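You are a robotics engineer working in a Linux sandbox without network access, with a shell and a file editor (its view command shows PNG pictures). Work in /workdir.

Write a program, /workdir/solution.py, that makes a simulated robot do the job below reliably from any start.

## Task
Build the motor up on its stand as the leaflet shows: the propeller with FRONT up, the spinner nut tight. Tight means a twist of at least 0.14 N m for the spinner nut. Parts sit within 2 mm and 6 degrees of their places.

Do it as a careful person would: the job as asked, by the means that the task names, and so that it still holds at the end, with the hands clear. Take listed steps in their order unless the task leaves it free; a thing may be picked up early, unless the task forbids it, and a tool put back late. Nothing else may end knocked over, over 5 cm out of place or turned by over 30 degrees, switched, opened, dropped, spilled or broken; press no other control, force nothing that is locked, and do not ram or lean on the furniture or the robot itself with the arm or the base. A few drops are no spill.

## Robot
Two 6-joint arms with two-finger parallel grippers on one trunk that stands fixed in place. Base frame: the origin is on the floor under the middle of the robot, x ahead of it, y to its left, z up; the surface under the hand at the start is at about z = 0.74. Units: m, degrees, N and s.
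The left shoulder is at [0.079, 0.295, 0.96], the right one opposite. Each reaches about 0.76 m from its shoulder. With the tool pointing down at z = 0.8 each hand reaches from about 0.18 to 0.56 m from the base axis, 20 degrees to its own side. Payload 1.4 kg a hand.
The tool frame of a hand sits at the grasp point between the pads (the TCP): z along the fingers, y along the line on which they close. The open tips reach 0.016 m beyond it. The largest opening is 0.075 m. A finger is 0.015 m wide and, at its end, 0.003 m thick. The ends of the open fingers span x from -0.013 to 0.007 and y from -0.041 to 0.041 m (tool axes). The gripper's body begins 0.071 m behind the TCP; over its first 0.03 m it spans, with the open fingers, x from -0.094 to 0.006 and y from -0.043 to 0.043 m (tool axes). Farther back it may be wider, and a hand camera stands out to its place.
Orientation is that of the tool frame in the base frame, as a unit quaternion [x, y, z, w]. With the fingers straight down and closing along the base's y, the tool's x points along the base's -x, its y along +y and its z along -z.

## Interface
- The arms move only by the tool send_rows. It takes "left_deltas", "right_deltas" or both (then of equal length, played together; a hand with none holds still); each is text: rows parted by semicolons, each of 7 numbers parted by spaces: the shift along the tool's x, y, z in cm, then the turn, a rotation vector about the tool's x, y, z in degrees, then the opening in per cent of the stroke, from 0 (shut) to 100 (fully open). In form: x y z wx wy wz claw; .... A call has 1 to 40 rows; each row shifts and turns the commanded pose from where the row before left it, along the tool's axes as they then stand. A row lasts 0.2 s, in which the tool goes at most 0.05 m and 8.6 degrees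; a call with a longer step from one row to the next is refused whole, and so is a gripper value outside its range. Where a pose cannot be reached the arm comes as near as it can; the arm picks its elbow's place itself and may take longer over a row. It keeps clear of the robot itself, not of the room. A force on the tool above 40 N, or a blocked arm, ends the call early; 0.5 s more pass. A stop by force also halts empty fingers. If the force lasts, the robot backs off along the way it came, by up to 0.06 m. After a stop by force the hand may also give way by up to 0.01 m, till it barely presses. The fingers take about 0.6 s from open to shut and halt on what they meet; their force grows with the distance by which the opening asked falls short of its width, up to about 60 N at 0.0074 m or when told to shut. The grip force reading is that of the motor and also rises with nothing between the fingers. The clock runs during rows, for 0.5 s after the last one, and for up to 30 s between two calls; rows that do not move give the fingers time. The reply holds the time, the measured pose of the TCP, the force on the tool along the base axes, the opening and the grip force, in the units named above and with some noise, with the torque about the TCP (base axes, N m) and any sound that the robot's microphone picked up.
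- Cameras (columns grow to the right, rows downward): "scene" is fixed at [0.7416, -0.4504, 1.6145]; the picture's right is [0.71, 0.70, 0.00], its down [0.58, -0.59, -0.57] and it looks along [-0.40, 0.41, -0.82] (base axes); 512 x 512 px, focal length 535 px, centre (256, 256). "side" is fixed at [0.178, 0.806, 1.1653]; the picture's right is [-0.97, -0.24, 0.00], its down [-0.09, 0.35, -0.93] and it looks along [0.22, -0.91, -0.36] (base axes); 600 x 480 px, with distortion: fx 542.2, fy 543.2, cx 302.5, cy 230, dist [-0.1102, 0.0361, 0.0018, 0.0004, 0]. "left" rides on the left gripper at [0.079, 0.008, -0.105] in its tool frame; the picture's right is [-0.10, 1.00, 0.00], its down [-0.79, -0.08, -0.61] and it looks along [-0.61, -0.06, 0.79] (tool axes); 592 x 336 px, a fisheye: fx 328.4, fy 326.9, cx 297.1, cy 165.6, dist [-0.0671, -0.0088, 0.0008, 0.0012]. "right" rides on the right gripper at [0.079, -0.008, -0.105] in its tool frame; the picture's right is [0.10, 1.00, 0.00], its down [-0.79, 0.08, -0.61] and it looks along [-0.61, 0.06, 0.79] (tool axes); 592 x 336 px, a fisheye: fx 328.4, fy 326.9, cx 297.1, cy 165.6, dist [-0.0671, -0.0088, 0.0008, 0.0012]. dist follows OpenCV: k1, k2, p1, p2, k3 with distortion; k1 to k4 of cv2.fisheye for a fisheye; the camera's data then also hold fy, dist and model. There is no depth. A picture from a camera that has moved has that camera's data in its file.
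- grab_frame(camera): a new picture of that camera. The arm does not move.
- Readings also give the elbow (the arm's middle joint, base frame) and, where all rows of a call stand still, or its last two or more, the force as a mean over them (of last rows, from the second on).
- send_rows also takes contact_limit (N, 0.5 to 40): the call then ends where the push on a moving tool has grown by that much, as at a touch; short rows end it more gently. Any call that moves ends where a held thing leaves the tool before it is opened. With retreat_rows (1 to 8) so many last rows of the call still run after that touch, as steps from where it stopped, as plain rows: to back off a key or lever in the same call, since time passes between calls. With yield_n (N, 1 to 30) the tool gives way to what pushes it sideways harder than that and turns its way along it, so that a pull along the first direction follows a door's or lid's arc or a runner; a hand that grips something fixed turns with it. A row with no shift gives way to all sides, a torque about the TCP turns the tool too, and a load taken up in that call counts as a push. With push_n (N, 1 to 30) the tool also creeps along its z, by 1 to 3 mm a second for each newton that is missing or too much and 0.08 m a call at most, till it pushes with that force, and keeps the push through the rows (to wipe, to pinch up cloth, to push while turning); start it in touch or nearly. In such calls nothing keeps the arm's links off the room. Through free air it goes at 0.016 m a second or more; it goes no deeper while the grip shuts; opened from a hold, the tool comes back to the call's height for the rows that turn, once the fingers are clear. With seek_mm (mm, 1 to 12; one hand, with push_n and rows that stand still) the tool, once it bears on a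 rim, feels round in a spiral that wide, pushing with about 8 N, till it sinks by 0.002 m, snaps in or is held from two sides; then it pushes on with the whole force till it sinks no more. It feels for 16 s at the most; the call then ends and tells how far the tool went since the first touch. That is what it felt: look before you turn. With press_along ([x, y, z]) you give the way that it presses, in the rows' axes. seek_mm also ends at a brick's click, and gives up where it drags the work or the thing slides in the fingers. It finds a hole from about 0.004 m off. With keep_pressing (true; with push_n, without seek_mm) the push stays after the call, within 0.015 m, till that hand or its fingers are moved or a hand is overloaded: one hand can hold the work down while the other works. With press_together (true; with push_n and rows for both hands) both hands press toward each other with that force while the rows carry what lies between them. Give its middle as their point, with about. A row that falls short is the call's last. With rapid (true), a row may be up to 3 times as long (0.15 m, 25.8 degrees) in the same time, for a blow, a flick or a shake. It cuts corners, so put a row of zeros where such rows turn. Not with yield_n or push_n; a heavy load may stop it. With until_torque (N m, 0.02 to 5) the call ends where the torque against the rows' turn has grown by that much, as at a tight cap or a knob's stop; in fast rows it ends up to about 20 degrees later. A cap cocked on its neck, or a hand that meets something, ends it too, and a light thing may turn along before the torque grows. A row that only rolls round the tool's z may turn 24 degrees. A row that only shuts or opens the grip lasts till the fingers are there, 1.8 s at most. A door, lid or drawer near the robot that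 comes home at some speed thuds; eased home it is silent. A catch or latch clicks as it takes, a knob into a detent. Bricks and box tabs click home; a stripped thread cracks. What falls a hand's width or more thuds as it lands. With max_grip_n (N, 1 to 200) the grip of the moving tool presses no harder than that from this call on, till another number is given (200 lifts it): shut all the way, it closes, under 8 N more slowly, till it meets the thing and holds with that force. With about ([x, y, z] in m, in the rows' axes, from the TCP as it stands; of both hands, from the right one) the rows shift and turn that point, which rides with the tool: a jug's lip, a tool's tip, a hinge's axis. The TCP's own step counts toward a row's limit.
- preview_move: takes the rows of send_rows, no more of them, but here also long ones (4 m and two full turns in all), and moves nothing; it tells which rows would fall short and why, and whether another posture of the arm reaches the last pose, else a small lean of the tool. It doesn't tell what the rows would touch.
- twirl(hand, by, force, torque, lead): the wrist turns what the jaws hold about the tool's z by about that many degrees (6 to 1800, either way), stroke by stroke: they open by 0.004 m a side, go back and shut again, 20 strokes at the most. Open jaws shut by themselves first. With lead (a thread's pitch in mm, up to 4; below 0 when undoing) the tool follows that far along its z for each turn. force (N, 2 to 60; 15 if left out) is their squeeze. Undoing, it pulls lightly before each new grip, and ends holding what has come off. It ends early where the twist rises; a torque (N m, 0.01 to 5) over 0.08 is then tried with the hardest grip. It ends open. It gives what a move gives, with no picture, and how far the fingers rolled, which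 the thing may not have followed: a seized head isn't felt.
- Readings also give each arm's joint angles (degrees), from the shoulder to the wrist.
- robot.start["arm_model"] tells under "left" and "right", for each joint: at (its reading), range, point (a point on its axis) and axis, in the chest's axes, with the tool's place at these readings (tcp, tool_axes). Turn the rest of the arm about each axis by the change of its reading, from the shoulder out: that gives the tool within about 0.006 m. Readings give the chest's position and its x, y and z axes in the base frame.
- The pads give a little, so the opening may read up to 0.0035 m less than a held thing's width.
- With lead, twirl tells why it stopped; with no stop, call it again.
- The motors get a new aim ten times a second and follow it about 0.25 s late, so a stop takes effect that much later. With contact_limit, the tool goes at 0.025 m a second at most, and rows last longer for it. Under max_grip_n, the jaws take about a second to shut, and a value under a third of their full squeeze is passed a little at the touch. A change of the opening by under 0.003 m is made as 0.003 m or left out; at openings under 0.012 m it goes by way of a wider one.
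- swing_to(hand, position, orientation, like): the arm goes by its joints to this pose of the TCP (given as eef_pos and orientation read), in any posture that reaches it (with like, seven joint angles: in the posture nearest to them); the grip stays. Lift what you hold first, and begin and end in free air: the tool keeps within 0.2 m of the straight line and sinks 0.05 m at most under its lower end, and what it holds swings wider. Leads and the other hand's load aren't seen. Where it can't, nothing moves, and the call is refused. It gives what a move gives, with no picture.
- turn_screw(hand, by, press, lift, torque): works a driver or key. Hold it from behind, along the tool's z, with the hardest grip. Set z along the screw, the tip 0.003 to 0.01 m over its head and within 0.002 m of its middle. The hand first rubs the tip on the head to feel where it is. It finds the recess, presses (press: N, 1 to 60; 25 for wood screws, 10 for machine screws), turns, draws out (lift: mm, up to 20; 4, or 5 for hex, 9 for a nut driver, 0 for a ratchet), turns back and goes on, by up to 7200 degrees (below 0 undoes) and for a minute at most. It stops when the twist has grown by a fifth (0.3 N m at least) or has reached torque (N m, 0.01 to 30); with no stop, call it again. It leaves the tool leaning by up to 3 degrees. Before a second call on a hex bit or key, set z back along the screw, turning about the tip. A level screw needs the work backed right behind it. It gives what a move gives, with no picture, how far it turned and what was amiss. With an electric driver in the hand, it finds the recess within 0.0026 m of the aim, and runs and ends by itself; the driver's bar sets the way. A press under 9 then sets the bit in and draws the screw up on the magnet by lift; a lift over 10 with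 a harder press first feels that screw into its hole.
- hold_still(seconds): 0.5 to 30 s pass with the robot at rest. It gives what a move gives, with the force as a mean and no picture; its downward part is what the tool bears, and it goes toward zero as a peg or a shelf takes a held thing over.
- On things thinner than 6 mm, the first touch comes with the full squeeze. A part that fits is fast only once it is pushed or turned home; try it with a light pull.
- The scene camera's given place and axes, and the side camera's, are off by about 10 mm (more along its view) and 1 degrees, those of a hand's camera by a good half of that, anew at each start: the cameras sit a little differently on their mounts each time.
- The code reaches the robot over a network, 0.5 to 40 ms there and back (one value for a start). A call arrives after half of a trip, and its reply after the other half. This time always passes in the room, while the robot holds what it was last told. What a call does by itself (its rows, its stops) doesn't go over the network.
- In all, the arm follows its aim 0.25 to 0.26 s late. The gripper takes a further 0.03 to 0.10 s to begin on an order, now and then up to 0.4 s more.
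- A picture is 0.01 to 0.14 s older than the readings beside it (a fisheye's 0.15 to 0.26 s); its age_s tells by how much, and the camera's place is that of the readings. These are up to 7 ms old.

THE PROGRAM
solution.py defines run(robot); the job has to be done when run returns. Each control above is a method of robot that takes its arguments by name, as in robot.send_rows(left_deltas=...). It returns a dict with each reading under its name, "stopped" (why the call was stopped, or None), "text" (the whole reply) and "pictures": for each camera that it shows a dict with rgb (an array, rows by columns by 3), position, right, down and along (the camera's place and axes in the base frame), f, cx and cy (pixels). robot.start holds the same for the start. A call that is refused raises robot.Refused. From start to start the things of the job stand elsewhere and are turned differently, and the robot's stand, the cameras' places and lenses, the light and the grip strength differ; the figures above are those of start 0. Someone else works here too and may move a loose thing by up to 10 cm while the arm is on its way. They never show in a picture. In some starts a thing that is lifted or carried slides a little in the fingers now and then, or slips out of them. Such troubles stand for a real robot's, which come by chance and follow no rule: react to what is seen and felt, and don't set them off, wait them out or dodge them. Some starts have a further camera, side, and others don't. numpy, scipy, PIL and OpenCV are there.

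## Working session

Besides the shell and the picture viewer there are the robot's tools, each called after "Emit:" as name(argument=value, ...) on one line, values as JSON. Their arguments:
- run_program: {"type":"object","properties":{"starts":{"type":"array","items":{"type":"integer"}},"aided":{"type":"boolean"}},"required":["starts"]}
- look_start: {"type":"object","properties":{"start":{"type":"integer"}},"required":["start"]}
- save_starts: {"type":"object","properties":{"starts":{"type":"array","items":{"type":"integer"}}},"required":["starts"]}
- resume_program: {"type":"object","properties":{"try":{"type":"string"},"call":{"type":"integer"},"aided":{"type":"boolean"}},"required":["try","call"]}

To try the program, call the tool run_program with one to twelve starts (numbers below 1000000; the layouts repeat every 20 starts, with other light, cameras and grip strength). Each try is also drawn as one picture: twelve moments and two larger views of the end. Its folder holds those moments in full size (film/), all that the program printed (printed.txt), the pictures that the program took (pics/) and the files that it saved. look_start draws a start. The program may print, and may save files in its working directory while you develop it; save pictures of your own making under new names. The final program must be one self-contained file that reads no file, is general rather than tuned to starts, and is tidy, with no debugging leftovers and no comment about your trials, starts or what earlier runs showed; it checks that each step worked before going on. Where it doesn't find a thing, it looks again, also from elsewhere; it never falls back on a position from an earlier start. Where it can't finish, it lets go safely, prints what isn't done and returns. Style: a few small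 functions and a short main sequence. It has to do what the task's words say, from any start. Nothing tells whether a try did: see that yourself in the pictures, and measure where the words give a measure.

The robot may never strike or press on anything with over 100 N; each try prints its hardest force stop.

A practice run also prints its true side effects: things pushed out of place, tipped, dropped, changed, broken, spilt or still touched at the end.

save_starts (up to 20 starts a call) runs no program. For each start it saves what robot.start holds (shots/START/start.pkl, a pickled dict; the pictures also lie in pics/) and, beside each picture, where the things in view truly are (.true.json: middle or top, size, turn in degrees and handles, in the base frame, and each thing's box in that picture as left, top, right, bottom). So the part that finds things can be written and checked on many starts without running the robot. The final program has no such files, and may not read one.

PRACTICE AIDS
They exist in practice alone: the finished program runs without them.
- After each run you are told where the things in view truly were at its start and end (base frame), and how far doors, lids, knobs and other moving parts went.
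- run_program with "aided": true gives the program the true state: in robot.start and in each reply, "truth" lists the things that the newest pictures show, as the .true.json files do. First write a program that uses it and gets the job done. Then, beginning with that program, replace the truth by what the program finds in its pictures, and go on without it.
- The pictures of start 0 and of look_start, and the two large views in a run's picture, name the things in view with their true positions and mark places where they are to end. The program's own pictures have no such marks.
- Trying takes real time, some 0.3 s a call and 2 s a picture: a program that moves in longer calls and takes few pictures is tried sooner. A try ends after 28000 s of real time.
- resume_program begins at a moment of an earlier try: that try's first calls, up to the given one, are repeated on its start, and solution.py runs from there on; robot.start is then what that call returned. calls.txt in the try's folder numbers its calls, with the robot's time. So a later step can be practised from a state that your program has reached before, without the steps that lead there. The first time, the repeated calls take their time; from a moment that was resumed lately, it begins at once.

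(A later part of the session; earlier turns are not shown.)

View /workdir/view/scene0.png

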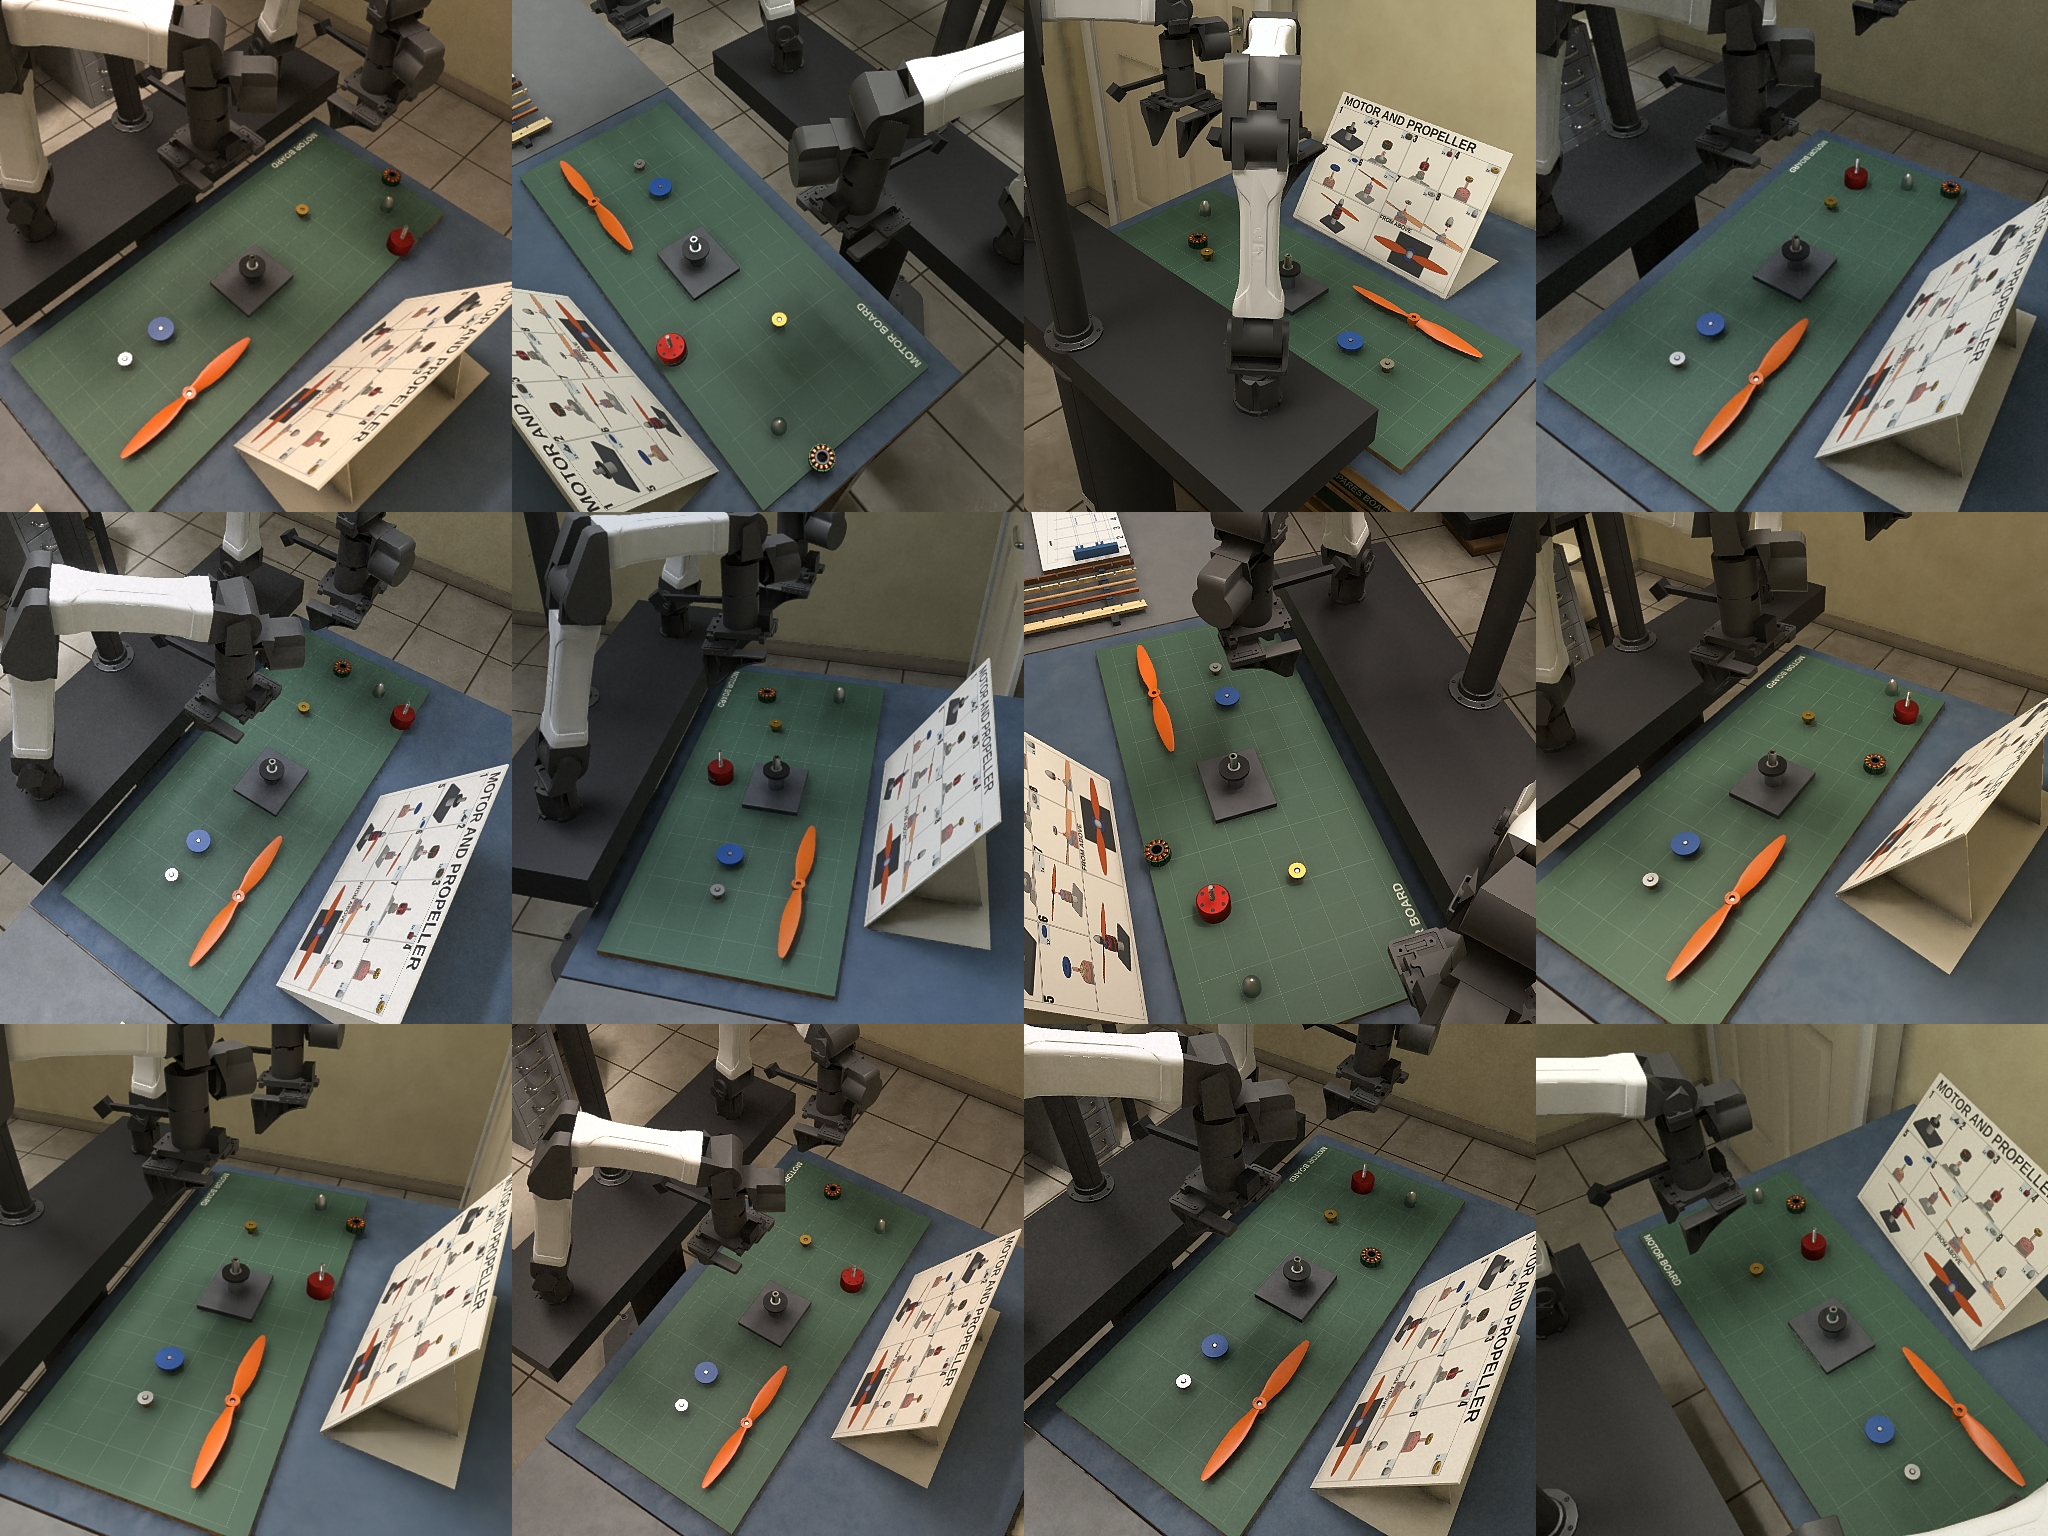

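View /workdir/view/scene1.png

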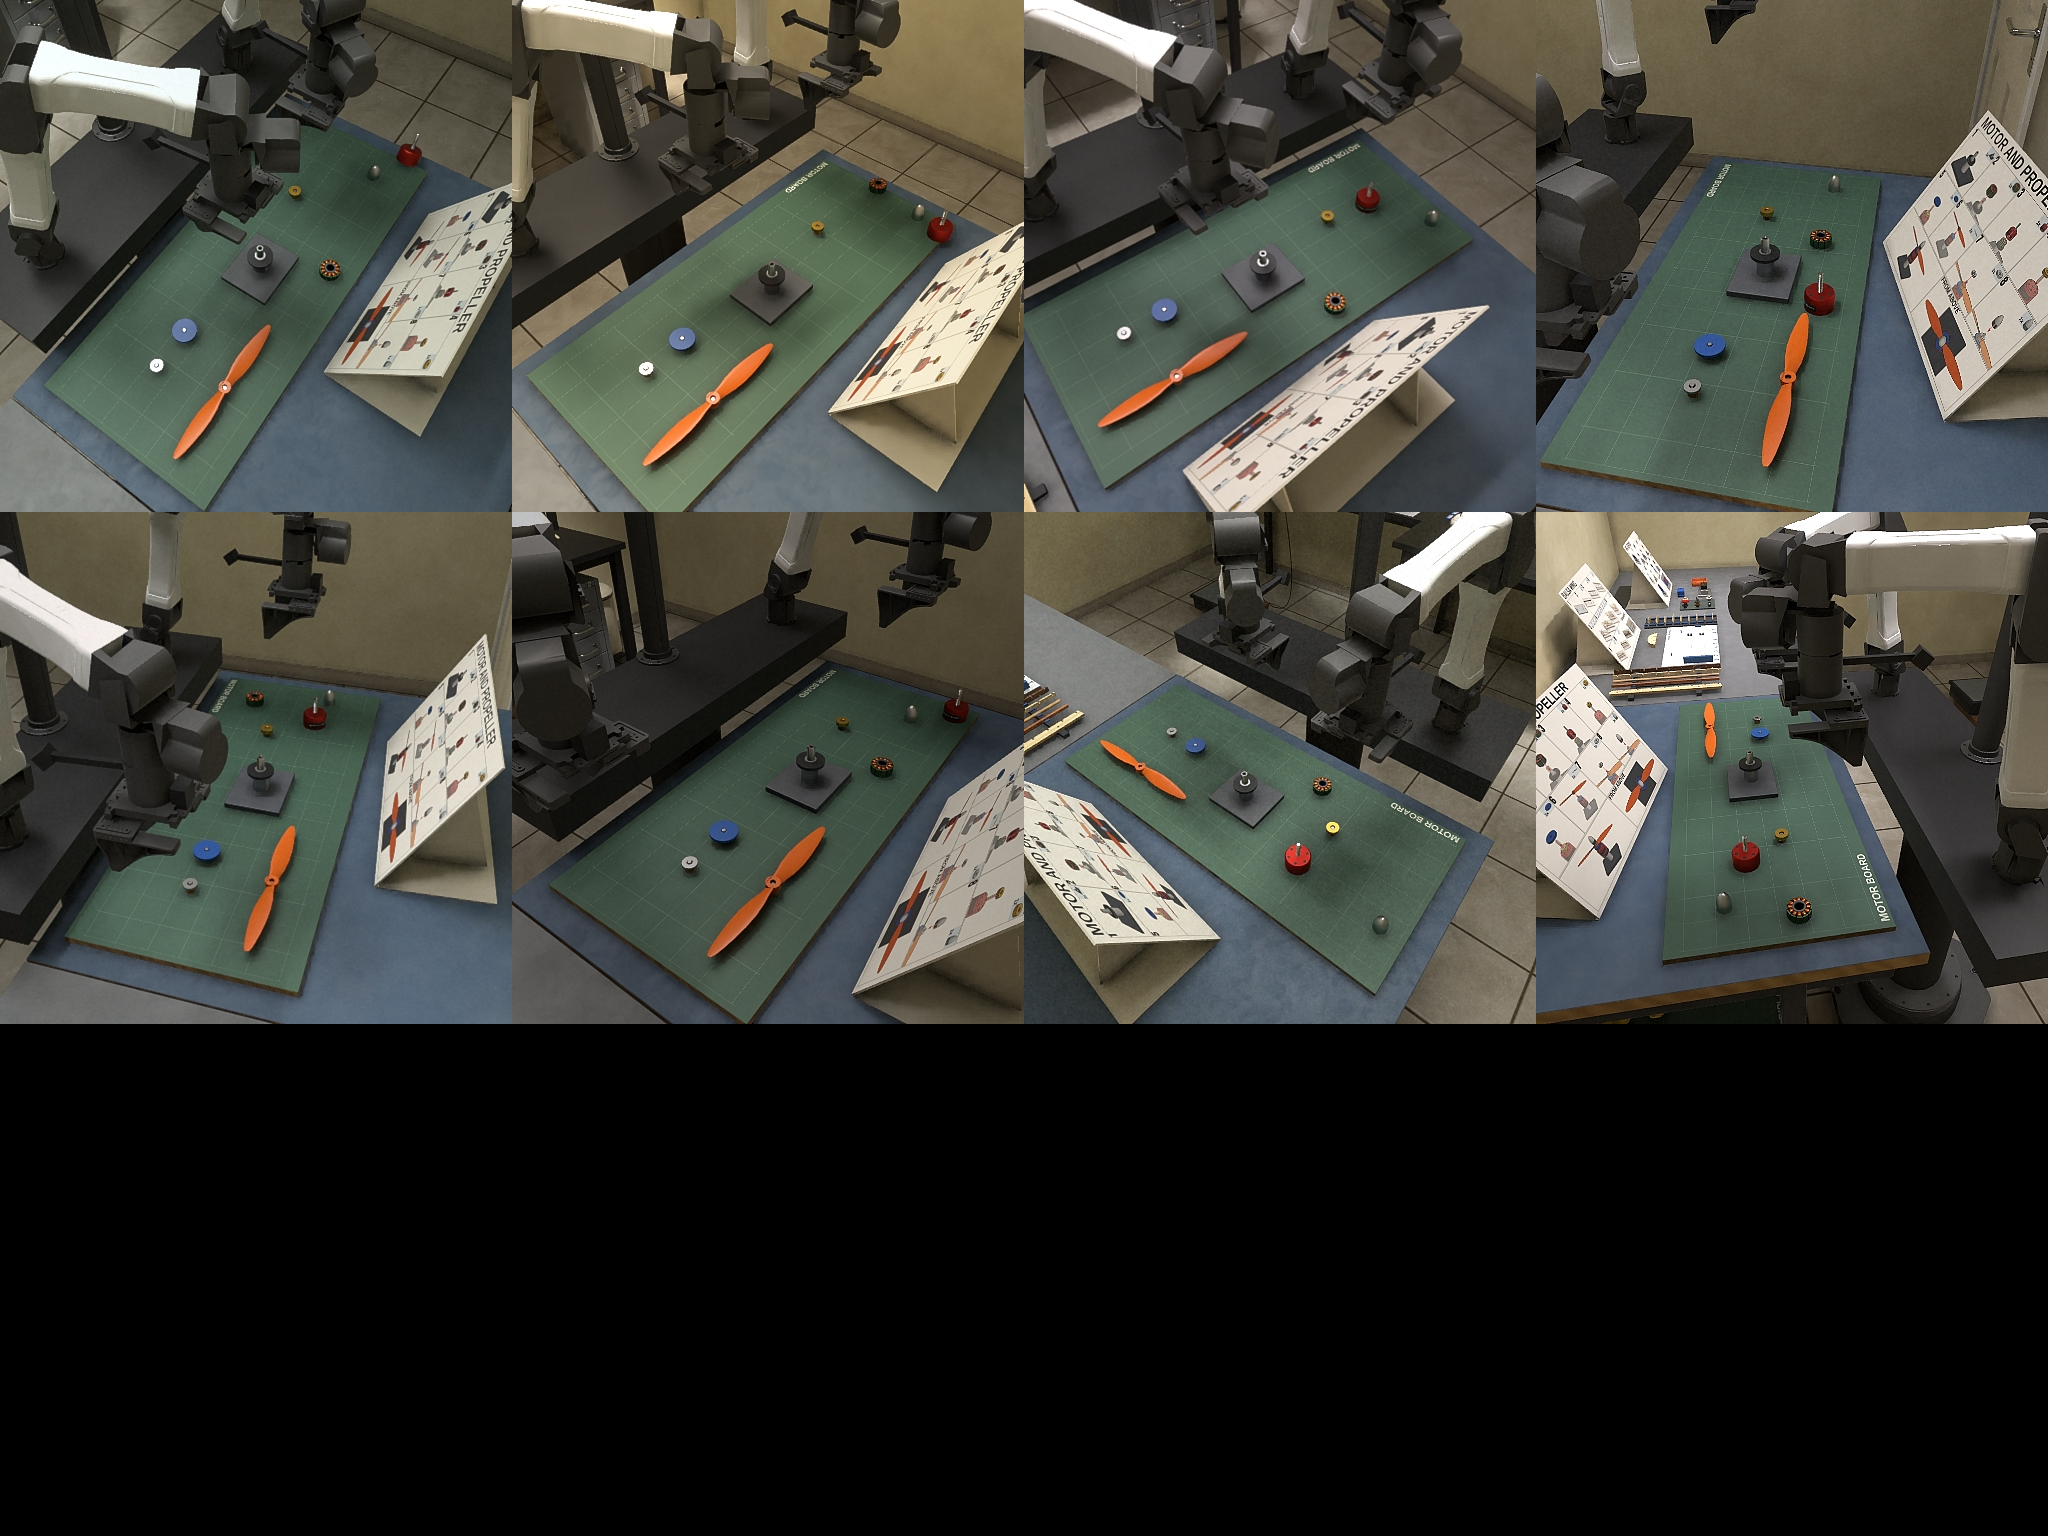

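Emit:
look_start(start=12)

```text
t: 0.0
left_eef_pos: [0.3013, 0.1411, 0.9782]
left_orientation: [0.003, 1.0, -0.007, 0.001]
left_wrist_force: [0.1, -0.5, -0.1]
left_ft_torque: [-0.04, -0.02, 0.0]
left_gripper_width: 0.075
left_finger_force: 0.0
left_joint angles: [28.8, 11.5, 0.0, 92.3, 75.8, 89.3, 28.5]
left_elbow: [0.124, 0.2651, 1.2192]
right_eef_pos: [0.3128, -0.1121, 0.9784]
right_orientation: [-0.002, 1.0, 0.005, -0.002]
right_wrist_force: [-0.6, -0.2, -0.2]
right_ft_torque: [0.01, -0.02, -0.03]
right_gripper_width: 0.075
right_finger_force: 0.2
right_joint angles: [32.1, 17.3, 0.0, 85.0, 77.5, 89.4, 31.9]
right_elbow: [0.1439, -0.248, 1.212]
chest position: [0.0001, -0.0001, 0.96]
chest axes: [[1.0, 0.0, 0.0], [0.0, 1.0, 0.0], [0.0, 0.0, 1.0]]
pictures: runs/002_start12/pics/000_scene.png, runs/002_start12/pics/000_right.png, runs/002_start12/pics/000_left.png, runs/002_start12/pics/000_side.png
```

```bash
cd /workdir; cat > dev/base0.py <<'EOF'
import numpy as np, pickle, time
from scipy.spatial.transform import Rotation as Rot
np.set_printoptions(precision=4, suppress=True, linewidth=160)
DOWN = Rot.from_quat([0,1,0,0])
LOG=[]
class Arm:
    def __init__(s, robot, side):
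        s.robot, s.side = robot, side
        s.r = robot.start
        s.cp, s.cR = s.pos(), s.rot()
        s.claw = 100
    def pos(s): return np.array(s.r[s.side+'_eef_pos'])
    def rot(s): return Rot.from_quat(s.r[s.side+'_orientation'])
    def rows(s, p, R, step=0.03, ang=7, still=2):
        d = (s.cR.inv()*R).as_rotvec()
        n = int(max(1, np.ceil(np.linalg.norm(p-s.cp)/step), np.ceil(np.degrees(np.linalg.norm(d))/ang)))
        out=[]
        for i in range(n):
            Ri = s.cR*Rot.from_rotvec(d*i/n)
            out.append([*(Ri.inv().apply((p-s.cp)/n)*100), *np.degrees(d/n), s.claw])
        return out+[[0]*6+[s.claw]]*still
    def go(s, p, R=None, step=0.03, still=2, **kw):
        p=np.array(p,float); R = s.cR if R is None else R
        rows=s.rows(p,R,step,still=still)
        s.r = s.robot.send_rows(**{s.side+'_deltas': '; '.join(' '.join('%.4f'%v for v in r) for r in rows)}, **kw)
        s.cp, s.cR = p, R
        print(s.side,'t',s.r['t'],'cmd',p,'err mm',(s.pos()-p)*1000,'deg',np.degrees((s.rot()*R.inv()).as_rotvec()).round(2),'F',s.r[s.side+'_wrist_force'],s.r['stopped'], list(s.r['pictures']))
        return s.r
def shot(robot, cam, tag=''):
    r=robot.grab_frame(camera=cam)
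    LOG.append((tag,cam,r))
    return r
def dump():
    pickle.dump(LOG,open('log.pkl','wb'))
def tilt(pitch, yaw=0):
    return Rot.from_euler('z',yaw,degrees=True)*Rot.from_euler('y',-pitch,degrees=True)*DOWN
EOF
cat dev/base0.py > solution.py; cat >> solution.py <<'EOF'
def run(robot):
    L,R=Arm(robot,'left'),Arm(robot,'right')
    t0=time.time()
    r=R.go([0.42,-0.10,1.1],tilt(30))
    print(r['text']); print({k:v for k,v in r.items() if k not in('pictures','text')}); print(time.time()-t0)
    r=shot(robot,'right'); print(r['text']); print({k:v for k,v in r.items() if k not in('pictures','text')}); print(time.time()-t0)
    for y in (0.02,-0.10,-0.22):
        R.go([0.60,y,1.05],tilt(30)); shot(robot,'right')
        R.go([0.55,y,0.96],tilt(30)); shot(robot,'right')
    R.go([0.50,-0.1,0.90],tilt(20)); shot(robot,'right')
    R.go([0.40,-0.065,0.95],DOWN)
    R.go([0.368,-0.065,0.87],DOWN); shot(robot,'right')
    R.go([0.453,-0.3,0.87],DOWN); shot(robot,'right')
    R.go([0.453,-0.3,0.81],DOWN); shot(robot,'right')
    R.go([0.328,-0.255,0.81],DOWN); shot(robot,'right')
    R.go([0.328,-0.335,0.81],DOWN); shot(robot,'right')
    R.go([0.328,-0.335,0.95],DOWN)
    L.go([0.404,0.335,0.88],DOWN); L.go([0.404,0.335,0.81],DOWN); shot(robot,'left')
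    L.go([0.443,0.265,0.83],DOWN); shot(robot,'left')
    L.go([0.48,0.24,0.87],DOWN);L.go([0.52,0.202,0.855],DOWN); shot(robot,'left')
    L.go([0.328,0.125,0.86],DOWN); L.go([0.328,0.125,0.81],DOWN); shot(robot,'left')
    print(time.time()-t0)
    dump()
EOF
```

```text
(no output)
```

Emit:
run_program(starts=[0], aided=true)

```text
start 0: the program ran to its end; ended at 39 s after 39 calls; force stops 0; side effects: none; picture: runs/003_start0/film.png
truly, at the start (base frame, m): wound stator middle [0.404, 0.335, 0.763], turned -24.0 degrees; motor bell middle [0.52, 0.202, 0.785], turned -134.0 degrees; drive hub middle [0.328, 0.125, 0.768], turned -90.0 degrees; spinner backplate middle [0.328, -0.255, 0.766], turned -90.0 degrees; large propeller middle [0.453, -0.3, 0.769], turned -90.0 degrees; propeller washer middle [0.328, -0.335, 0.766], turned -90.0 degrees; spinner nut middle [0.443, 0.265, 0.77], turned -90.0 degrees; motor stand middle [0.368, -0.065, 0.794], turned -90.0 degrees; motor board middle [0.358, -0.065, 0.755], turned -90.0 degrees; motor leaflet middle [0.675, -0.104, 0.873], turned -96.0 degrees
truly, at the end (base frame, m): wound stator middle [0.351, 0.308, 0.763], turned -23.0 degrees; motor bell middle [0.52, 0.202, 0.785], turned -134.0 degrees; drive hub middle [0.328, 0.125, 0.768], turned -90.0 degrees; spinner backplate middle [0.328, -0.255, 0.766], turned -90.0 degrees; large propeller middle [0.453, -0.3, 0.769], turned -90.0 degrees; propeller washer middle [0.328, -0.335, 0.766], turned -90.0 degrees; spinner nut middle [0.443, 0.265, 0.77], turned -90.0 degrees; motor stand middle [0.368, -0.065, 0.794], turned -90.0 degrees; motor board middle [0.358, -0.065, 0.755], turned -90.0 degrees; small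 propeller middle [0.479, 0.27, 0.532], turned -90.0 degrees; tailplane middle [0.584, 0.24, 0.516], turned -90.0 degrees; motor leaflet middle [0.675, -0.104, 0.873], turned -96.0 degrees; biplane board middle [0.528, -0.065, 0.514], turned -90.0 degrees
top_z': [0.74, 1.005]}]}
4.998837232589722
right t 3.3 cmd [0.6  0.02 1.05] err mm [-145.7  -93.3   43.9] deg [ 1.06 -0.49  0.05] F [-1.0, -0.8, -1.4] None []
right t 5.1 cmd [0.55 0.02 0.96] err mm [-142.8  -95.2   34.4] deg [-0.23  0.93  0.41] F [3.8, 2.3, 1.4] None []
right t 7.2 cmd [ 0.6  -0.1   1.05] err mm [-143.8  -94.6   40.1] deg [ 0.04 -0.85 -0.58] F [-3.6, -0.5, -3.3] None []
right t 9.0 cmd [ 0.55 -0.1   0.96] err mm [-142.1  -94.5   35.9] deg [0.02 0.57 0.36] F [4.1, 0.6, 1.0] None []
right t 11.1 cmd [ 0.6  -0.22  1.05] err mm [-144.4  -94.3   38.5] deg [-0.21 -0.38 -0.53] F [-4.0, 1.6, -3.3] None []
right t 12.9 cmd [ 0.55 -0.22  0.96] err mm [-141.7  -94.3   36.5] deg [-0.1   0.45 -0.5 ] F [3.4, 1.4, 1.1] None []
right t 14.8 cmd [ 0.5 -0.1  0.9] err mm [-141.6  -94.9   42. ] deg [ 0.41 -0.73  0.31] F [0.8, -1.6, 1.4] None []
right t 16.6 cmd [ 0.4   -0.065  0.95 ] err mm [-143.5  -99.    34.7] deg [-0.57 -0.11  0.23] F [-0.7, -1.5, -2.1] None []
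right t 18.1 cmd [ 0.368 -0.065  0.87 ] err mm [-141.1  -96.4   37.6] deg [-0.46 -0.11  0.23] F [1.6, 1.1, -0.8] None []
right t 20.9 cmd [ 0.453 -0.3    0.87 ] err mm [-145.   -95.3   37.3] deg [-0.69 -0.34 -0.23] F [-2.6, 1.0, -0.4] None []
right t 22.2 cmd [ 0.453 -0.3    0.81 ] err mm [-141.4  -96.7   42. ] deg [-0.8  -0.57 -0.11] F [0.1, 0.9, 1.5] None []
right t 23.8 cmd [ 0.328 -0.255  0.81 ] err mm [-135.5 -100.    37.8] deg [-0.57 -0.34  0.23] F [2.3, -1.2, 0.7] None []
right t 25.3 cmd [ 0.328 -0.335  0.81 ] err mm [-144.   -94.4   36.6] deg [-0.11  0.69 -0.11] F [-1.5, 2.7, -0.3] None []
right t 27.2 cmd [ 0.328 -0.335  0.95 ] err mm [-140.9  -96.    32.9] deg [ 0.    0.92 -0.23] F [0.3, 2.0, -1.6] None []
left t 29.4 cmd [0.404 0.335 0.88 ] err mm [-2.3 -2.5  3. ] deg [-0.23  0.23  0.23] F [-3.5, -0.3, 0.8] None []
left t 30.9 cmd [0.404 0.335 0.81 ] err mm [ 2.4 -1.9  6.6] deg [-0.11 -0.46  0.11] F [0.4, 0.4, 1.0] None []
left t 32.4 cmd [0.443 0.265 0.83 ] err mm [-0.2  1.3  2.9] deg [-0.34 -0.34 -0.11] F [-5.1, 1.8, -0.1] None []
left t 33.8 cmd [0.48 0.24 0.87] err mm [-0.3  0.9  4.6] deg [-0.34 -0.46 -0.23] F [-7.7, 1.7, -0.9] None []
left t 35.1 cmd [0.52  0.202 0.855] err mm [ 6.2 -0.2  1.9] deg [-0.69 -1.72 -0.23] F [-10.9, 2.7, -2.4] None []
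left t 37.5 cmd [0.328 0.125 0.86 ] err mm [-1.8  0.4 -3. ] deg [ 0.    1.38 -0.23] F [4.5, -2.2, 0.4] None []
left t 38.8 cmd [0.328 0.125 0.81 ] err mm [ 2.4 -2.5  4.7] deg [-0.8  -0.23 -0.23] F [0.5, 0.4, 1.7] None []
78.17875623703003
```

```bash
cd /workdir; ls runs/003_start0 runs/003_start0/pics; head -c 3500 runs/003_start0/printed.txt; head -5 runs/003_start0/calls.txt | cut -c1-600
```

```text
runs/003_start0:
calls.txt
film
film.png
log.pkl
pics
printed.txt
solution.py

runs/003_start0/pics:
000_left.json
000_left.png
000_right.json
000_right.png
000_scene.json
000_scene.png
000_side.json
000_side.png
002_right.json
002_right.png
004_right.json
004_right.png
007_right.json
007_right.png
009_right.json
009_right.png
011_right.json
011_right.png
014_right.json
014_right.png
016_right.json
016_right.png
018_right.json
018_right.png
022_right.json
022_right.png
024_right.json
024_right.png
027_right.json
027_right.png
029_right.json
029_right.png
031_right.json
031_right.png
036_left.json
036_left.png
039_left.json
039_left.png
042_left.json
042_left.png
046_left.json
046_left.png
right t 2.4 cmd [ 0.42 -0.1   1.1 ] err mm [-5.2  0.4  0.9] deg [0.47 0.45 0.01] F [-4.3, -2.2, -3.3] None []
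t: 2.4
left_eef_pos: [0.3337, 0.211, 0.9776]
left_orientation: [0.0, 1.0, -0.005, 0.001]
left_wrist_force: [1.0, 0.0, 0.0]
left_mean force: [-0.04, 0.21, 0.19]
left_ft_torque: [0.03, 0.02, -0.03]
left_gripper_width: 0.0751
left_finger_force: 0.1
left_joint angles: [15.4, 12.3, 0.0, 91.4, 76.0, 89.4, 15.4]
left_elbow: [0.1338, 0.28, 1.2178]
right_eef_pos: [0.4148, -0.0996, 1.1009]
right_orientation: [0.001, 0.967, 0.004, 0.255]
right_wrist_force: [-4.3, -2.2, -3.3]
right_mean force: [-5.3, -3.55, -5.04]
right_ft_torque: [0.04, 0.05, 0.0]
right_gripper_width: 0.0751
right_finger_force: 0.1
right_joint angles: [32.6, 22.4, 0.0, 50.3, 81.5, 105.1, 29.3]
right_elbow: [0.1619, -0.235, 1.2041]
right joints allow a turn about the tool's z of: [90.0, -150.0]
chest position: [-0.0, -0.0, 0.9599]
chest axes: [[1.0, 0.0, 0.0], [0.0, 1.0, 0.0], [0.0, 0.0, 1.0]]
{'stopped': None, 't': 2.4, 'left_eef_pos': [0.3337, 0.211, 0.9776], 'left_orientation': [0.0, 1.0, -0.005, 0.001], 'left_wrist_force': [1.0, 0.0, 0.0], 'left_mean force': [-0.04, 0.21, 0.19], 'left_ft_torque': [0.03, 0.02, -0.03], 'left_gripper_width': 0.0751, 'left_finger_force': 0.1, 'left_joint angles': [15.4, 12.3, 0.0, 91.4, 76.0, 89.4, 15.4], 'left_elbow': [0.1338, 0.28, 1.2178], 'right_eef_pos': [0.4148, -0.0996, 1.1009], 'right_orientation': [0.001, 0.967, 0.004, 0.255], 'right_wrist_force': [-4.3, -2.2, -3.3], 'right_mean force': [-5.3, -3.55, -5.04], 'right_ft_torque': [0.04, 0.05, 0.0], 'right_gripper_width': 0.0751, 'right_finger_force': 0.1, 'right_joint angles': [32.6, 22.4, 0.0, 50.3, 81.5, 105.1, 29.3], 'right_elbow': [0.1619, -0.235, 1.2041], "right joints allow a turn about the tool's z of": [90.0, -150.0], 'chest position': [-0.0, -0.0, 0.9599], 'chest axes': [[1.0, 0.0, 0.0], [0.0, 1.0, 0.0], [0.0, 0.0, 1.0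]], 'truth': [{'name': 'wound stator', 'centre': [0.404, 0.335, 0.763], 'size': [0.041, 0.041, 0.022], 'yaw': -24.0, 'tilt': 0, 'foot_top_z': [0.752, 0.774]}, {'name': 'motor bell', 'centre': [0.52, 0.202, 0.785], 'size': [0.05, 0.05, 0.067], 'yaw': -134.0, 'tilt': 0, 'foot_top_z': [0.752, 0.819]}, {'name': 'drive hub', 'centre': [0.328, 0.125, 0.768], 'size': [0.026, 0.026, 0.008], 'yaw': -90.0, 'tilt': 0, 'foot_top_z': [0.764, 0.772]}, {'name': 'spinner backplate', 'centre': [0.328, -0.255, 0.766], 'size': [0.046, 0.046, 0.005], 'yaw': -90.0, 'tilt': 0, 'foot_top_z': [0.764, 0.769]}, {'name': 'large propeller', 'centre': [0.453, -0.3, 0.769], 'size': [0.28, 0.027, 0.011], 'yaw': -90.0, 'tilt': 0, 'foot_top_z': [0.764, 0.775]}, {'name': 'propeller washer', 'centre': [0.328, -0.335, 0.766], 'size': [0.024, 0.024, 0.004], 'yaw': -90.0, 'tilt': 0, 'foot_top_z': [0.764, 0.768]}, {'name': 'spinner nut', 'centre': [0.443, 0.265, 0.77], 'size': [0.026, 0.026, 0.036], 'yaw': -90.0, 'tilt': 0, 'foot_top_z': [0.752, 0.787]}, {'name': 'motor stand', 'centre': [0.368, -0.065, 0.794], 'size': [0.124, 0.104, 0.084], 'yaw': -90.0, 'tilt': 0, 'foot_top_z': [0.752, 0.836]}, {'name': 'motor board', 'centre': [0.358, -0.065, 0.755], 'size': [0.82, 0.36, 0.03], 'yaw': -90.0, 'tilt': 0, 'foot_top_z': [0.74, 0.77]}, {'name': 'motor leaflet', 'centre': [0.675, -0.104, 0.873], 'size': [0.42, 0.193, 0.265], 'yaw': -96.0, 'tilt': 0, 'foot_top_z': [0.74, 1.005]}]}
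2.5153727531433105
taken
{'stopped': None, 'taken': '', 'truth': [{'name': 'wound stator', 'centre': [0.404, 0.335, 0.763], '1 2.4 s send_rows
2 2.4 s grab_frame
3 3.3 s send_rows
4 3.4 s grab_frame
5 5.1 s send_rows
```

View /workdir/runs/003_start0/film.png

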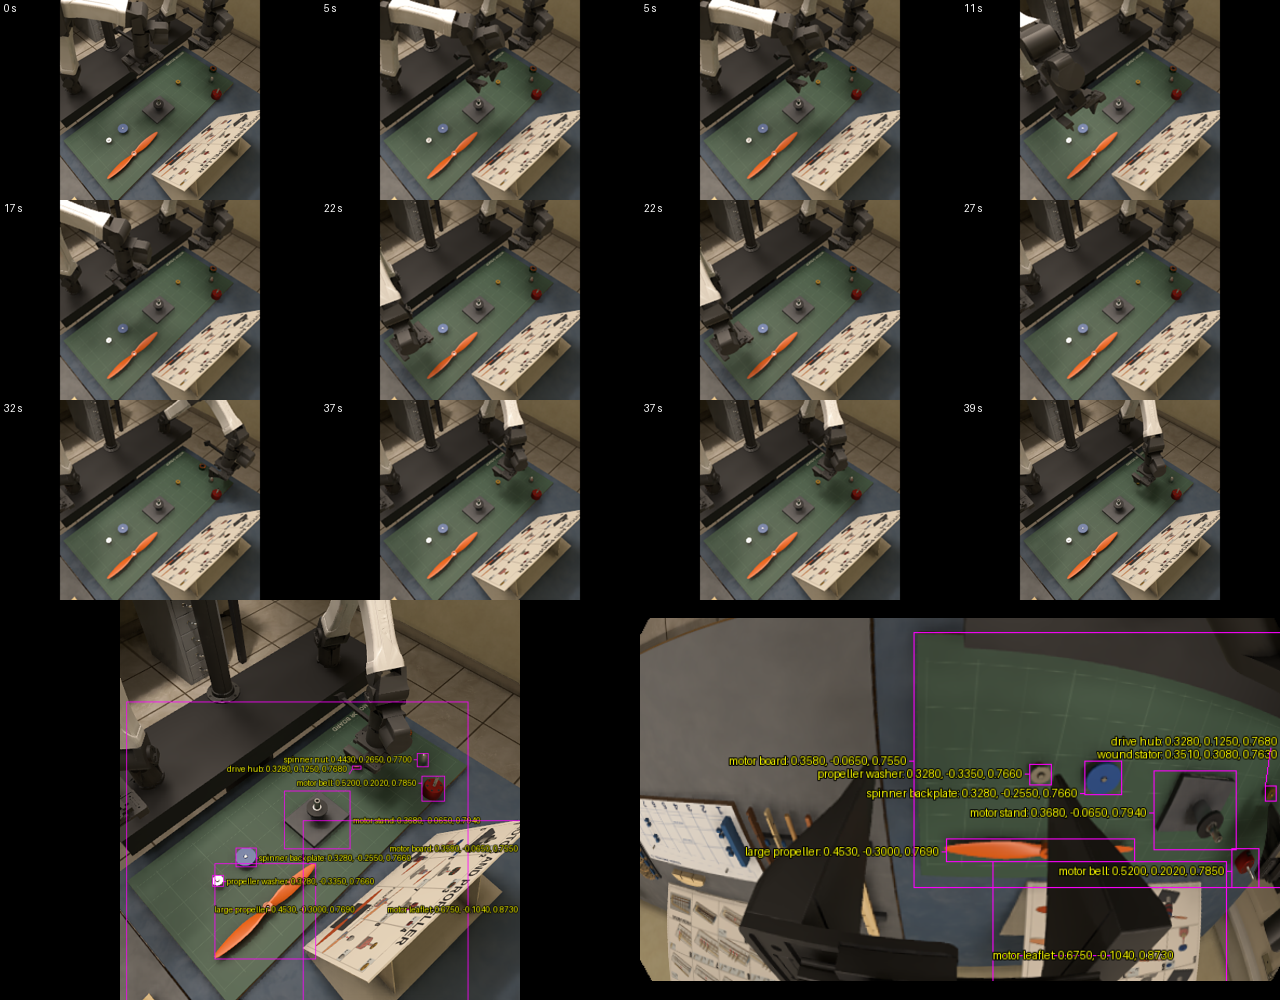

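```bash
cd /workdir; cat > dev/mont.py <<'EOF'
import sys,glob,cv2,numpy as np,os
def montage(ims,out,cols=2,scale=1,labels=None):
    ims=[cv2.resize(i,None,fx=scale,fy=scale,interpolation=cv2.INTER_CUBIC if scale>1 else cv2.INTER_AREA) for i in ims]
    h=max(i.shape[0] for i in ims); w=max(i.shape[1] for i in ims)
    rows=(len(ims)+cols-1)//cols
    M=np.zeros((rows*h,cols*w,3),np.uint8)
    for k,i in enumerate(ims):
        r,c=divmod(k,cols); M[r*h:r*h+i.shape[0],c*w:c*w+i.shape[1]]=i
        if labels: cv2.putText(M,str(labels[k]),(c*w+3,r*h+14),0,0.45,(0,255,255),1,cv2.LINE_AA)
    cv2.imwrite(out,M)
if __name__=='__main__':
    out,cols,scale=sys.argv[1],int(sys.argv[2]),float(sys.argv[3]); fs=sys.argv[4:]
    crop=None
    if ',' in fs[0] and not os.path.exists(fs[0]): crop=list(map(int,fs[0].split(','))); fs=fs[1:]
    ims=[cv2.imread(f) for f in fs]
    if crop: ims=[i[crop[1]:crop[3],crop[0]:crop[2]] for i in ims]
    g=float(os.environ.get('GAM',1))
    ims=[(255*(i/255.)**g).astype(np.uint8) for i in ims]
    montage(ims,out,cols,scale,[os.path.basename(f) for f in fs])
EOF
GAM=0.75 python3 dev/mont.py view/a.png 2 1.5 runs/003_start0/pics/0{36,39,42,46}_left.png runs/003_start0/pics/0{02,11}_right.png
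```

```text
(no output)
```

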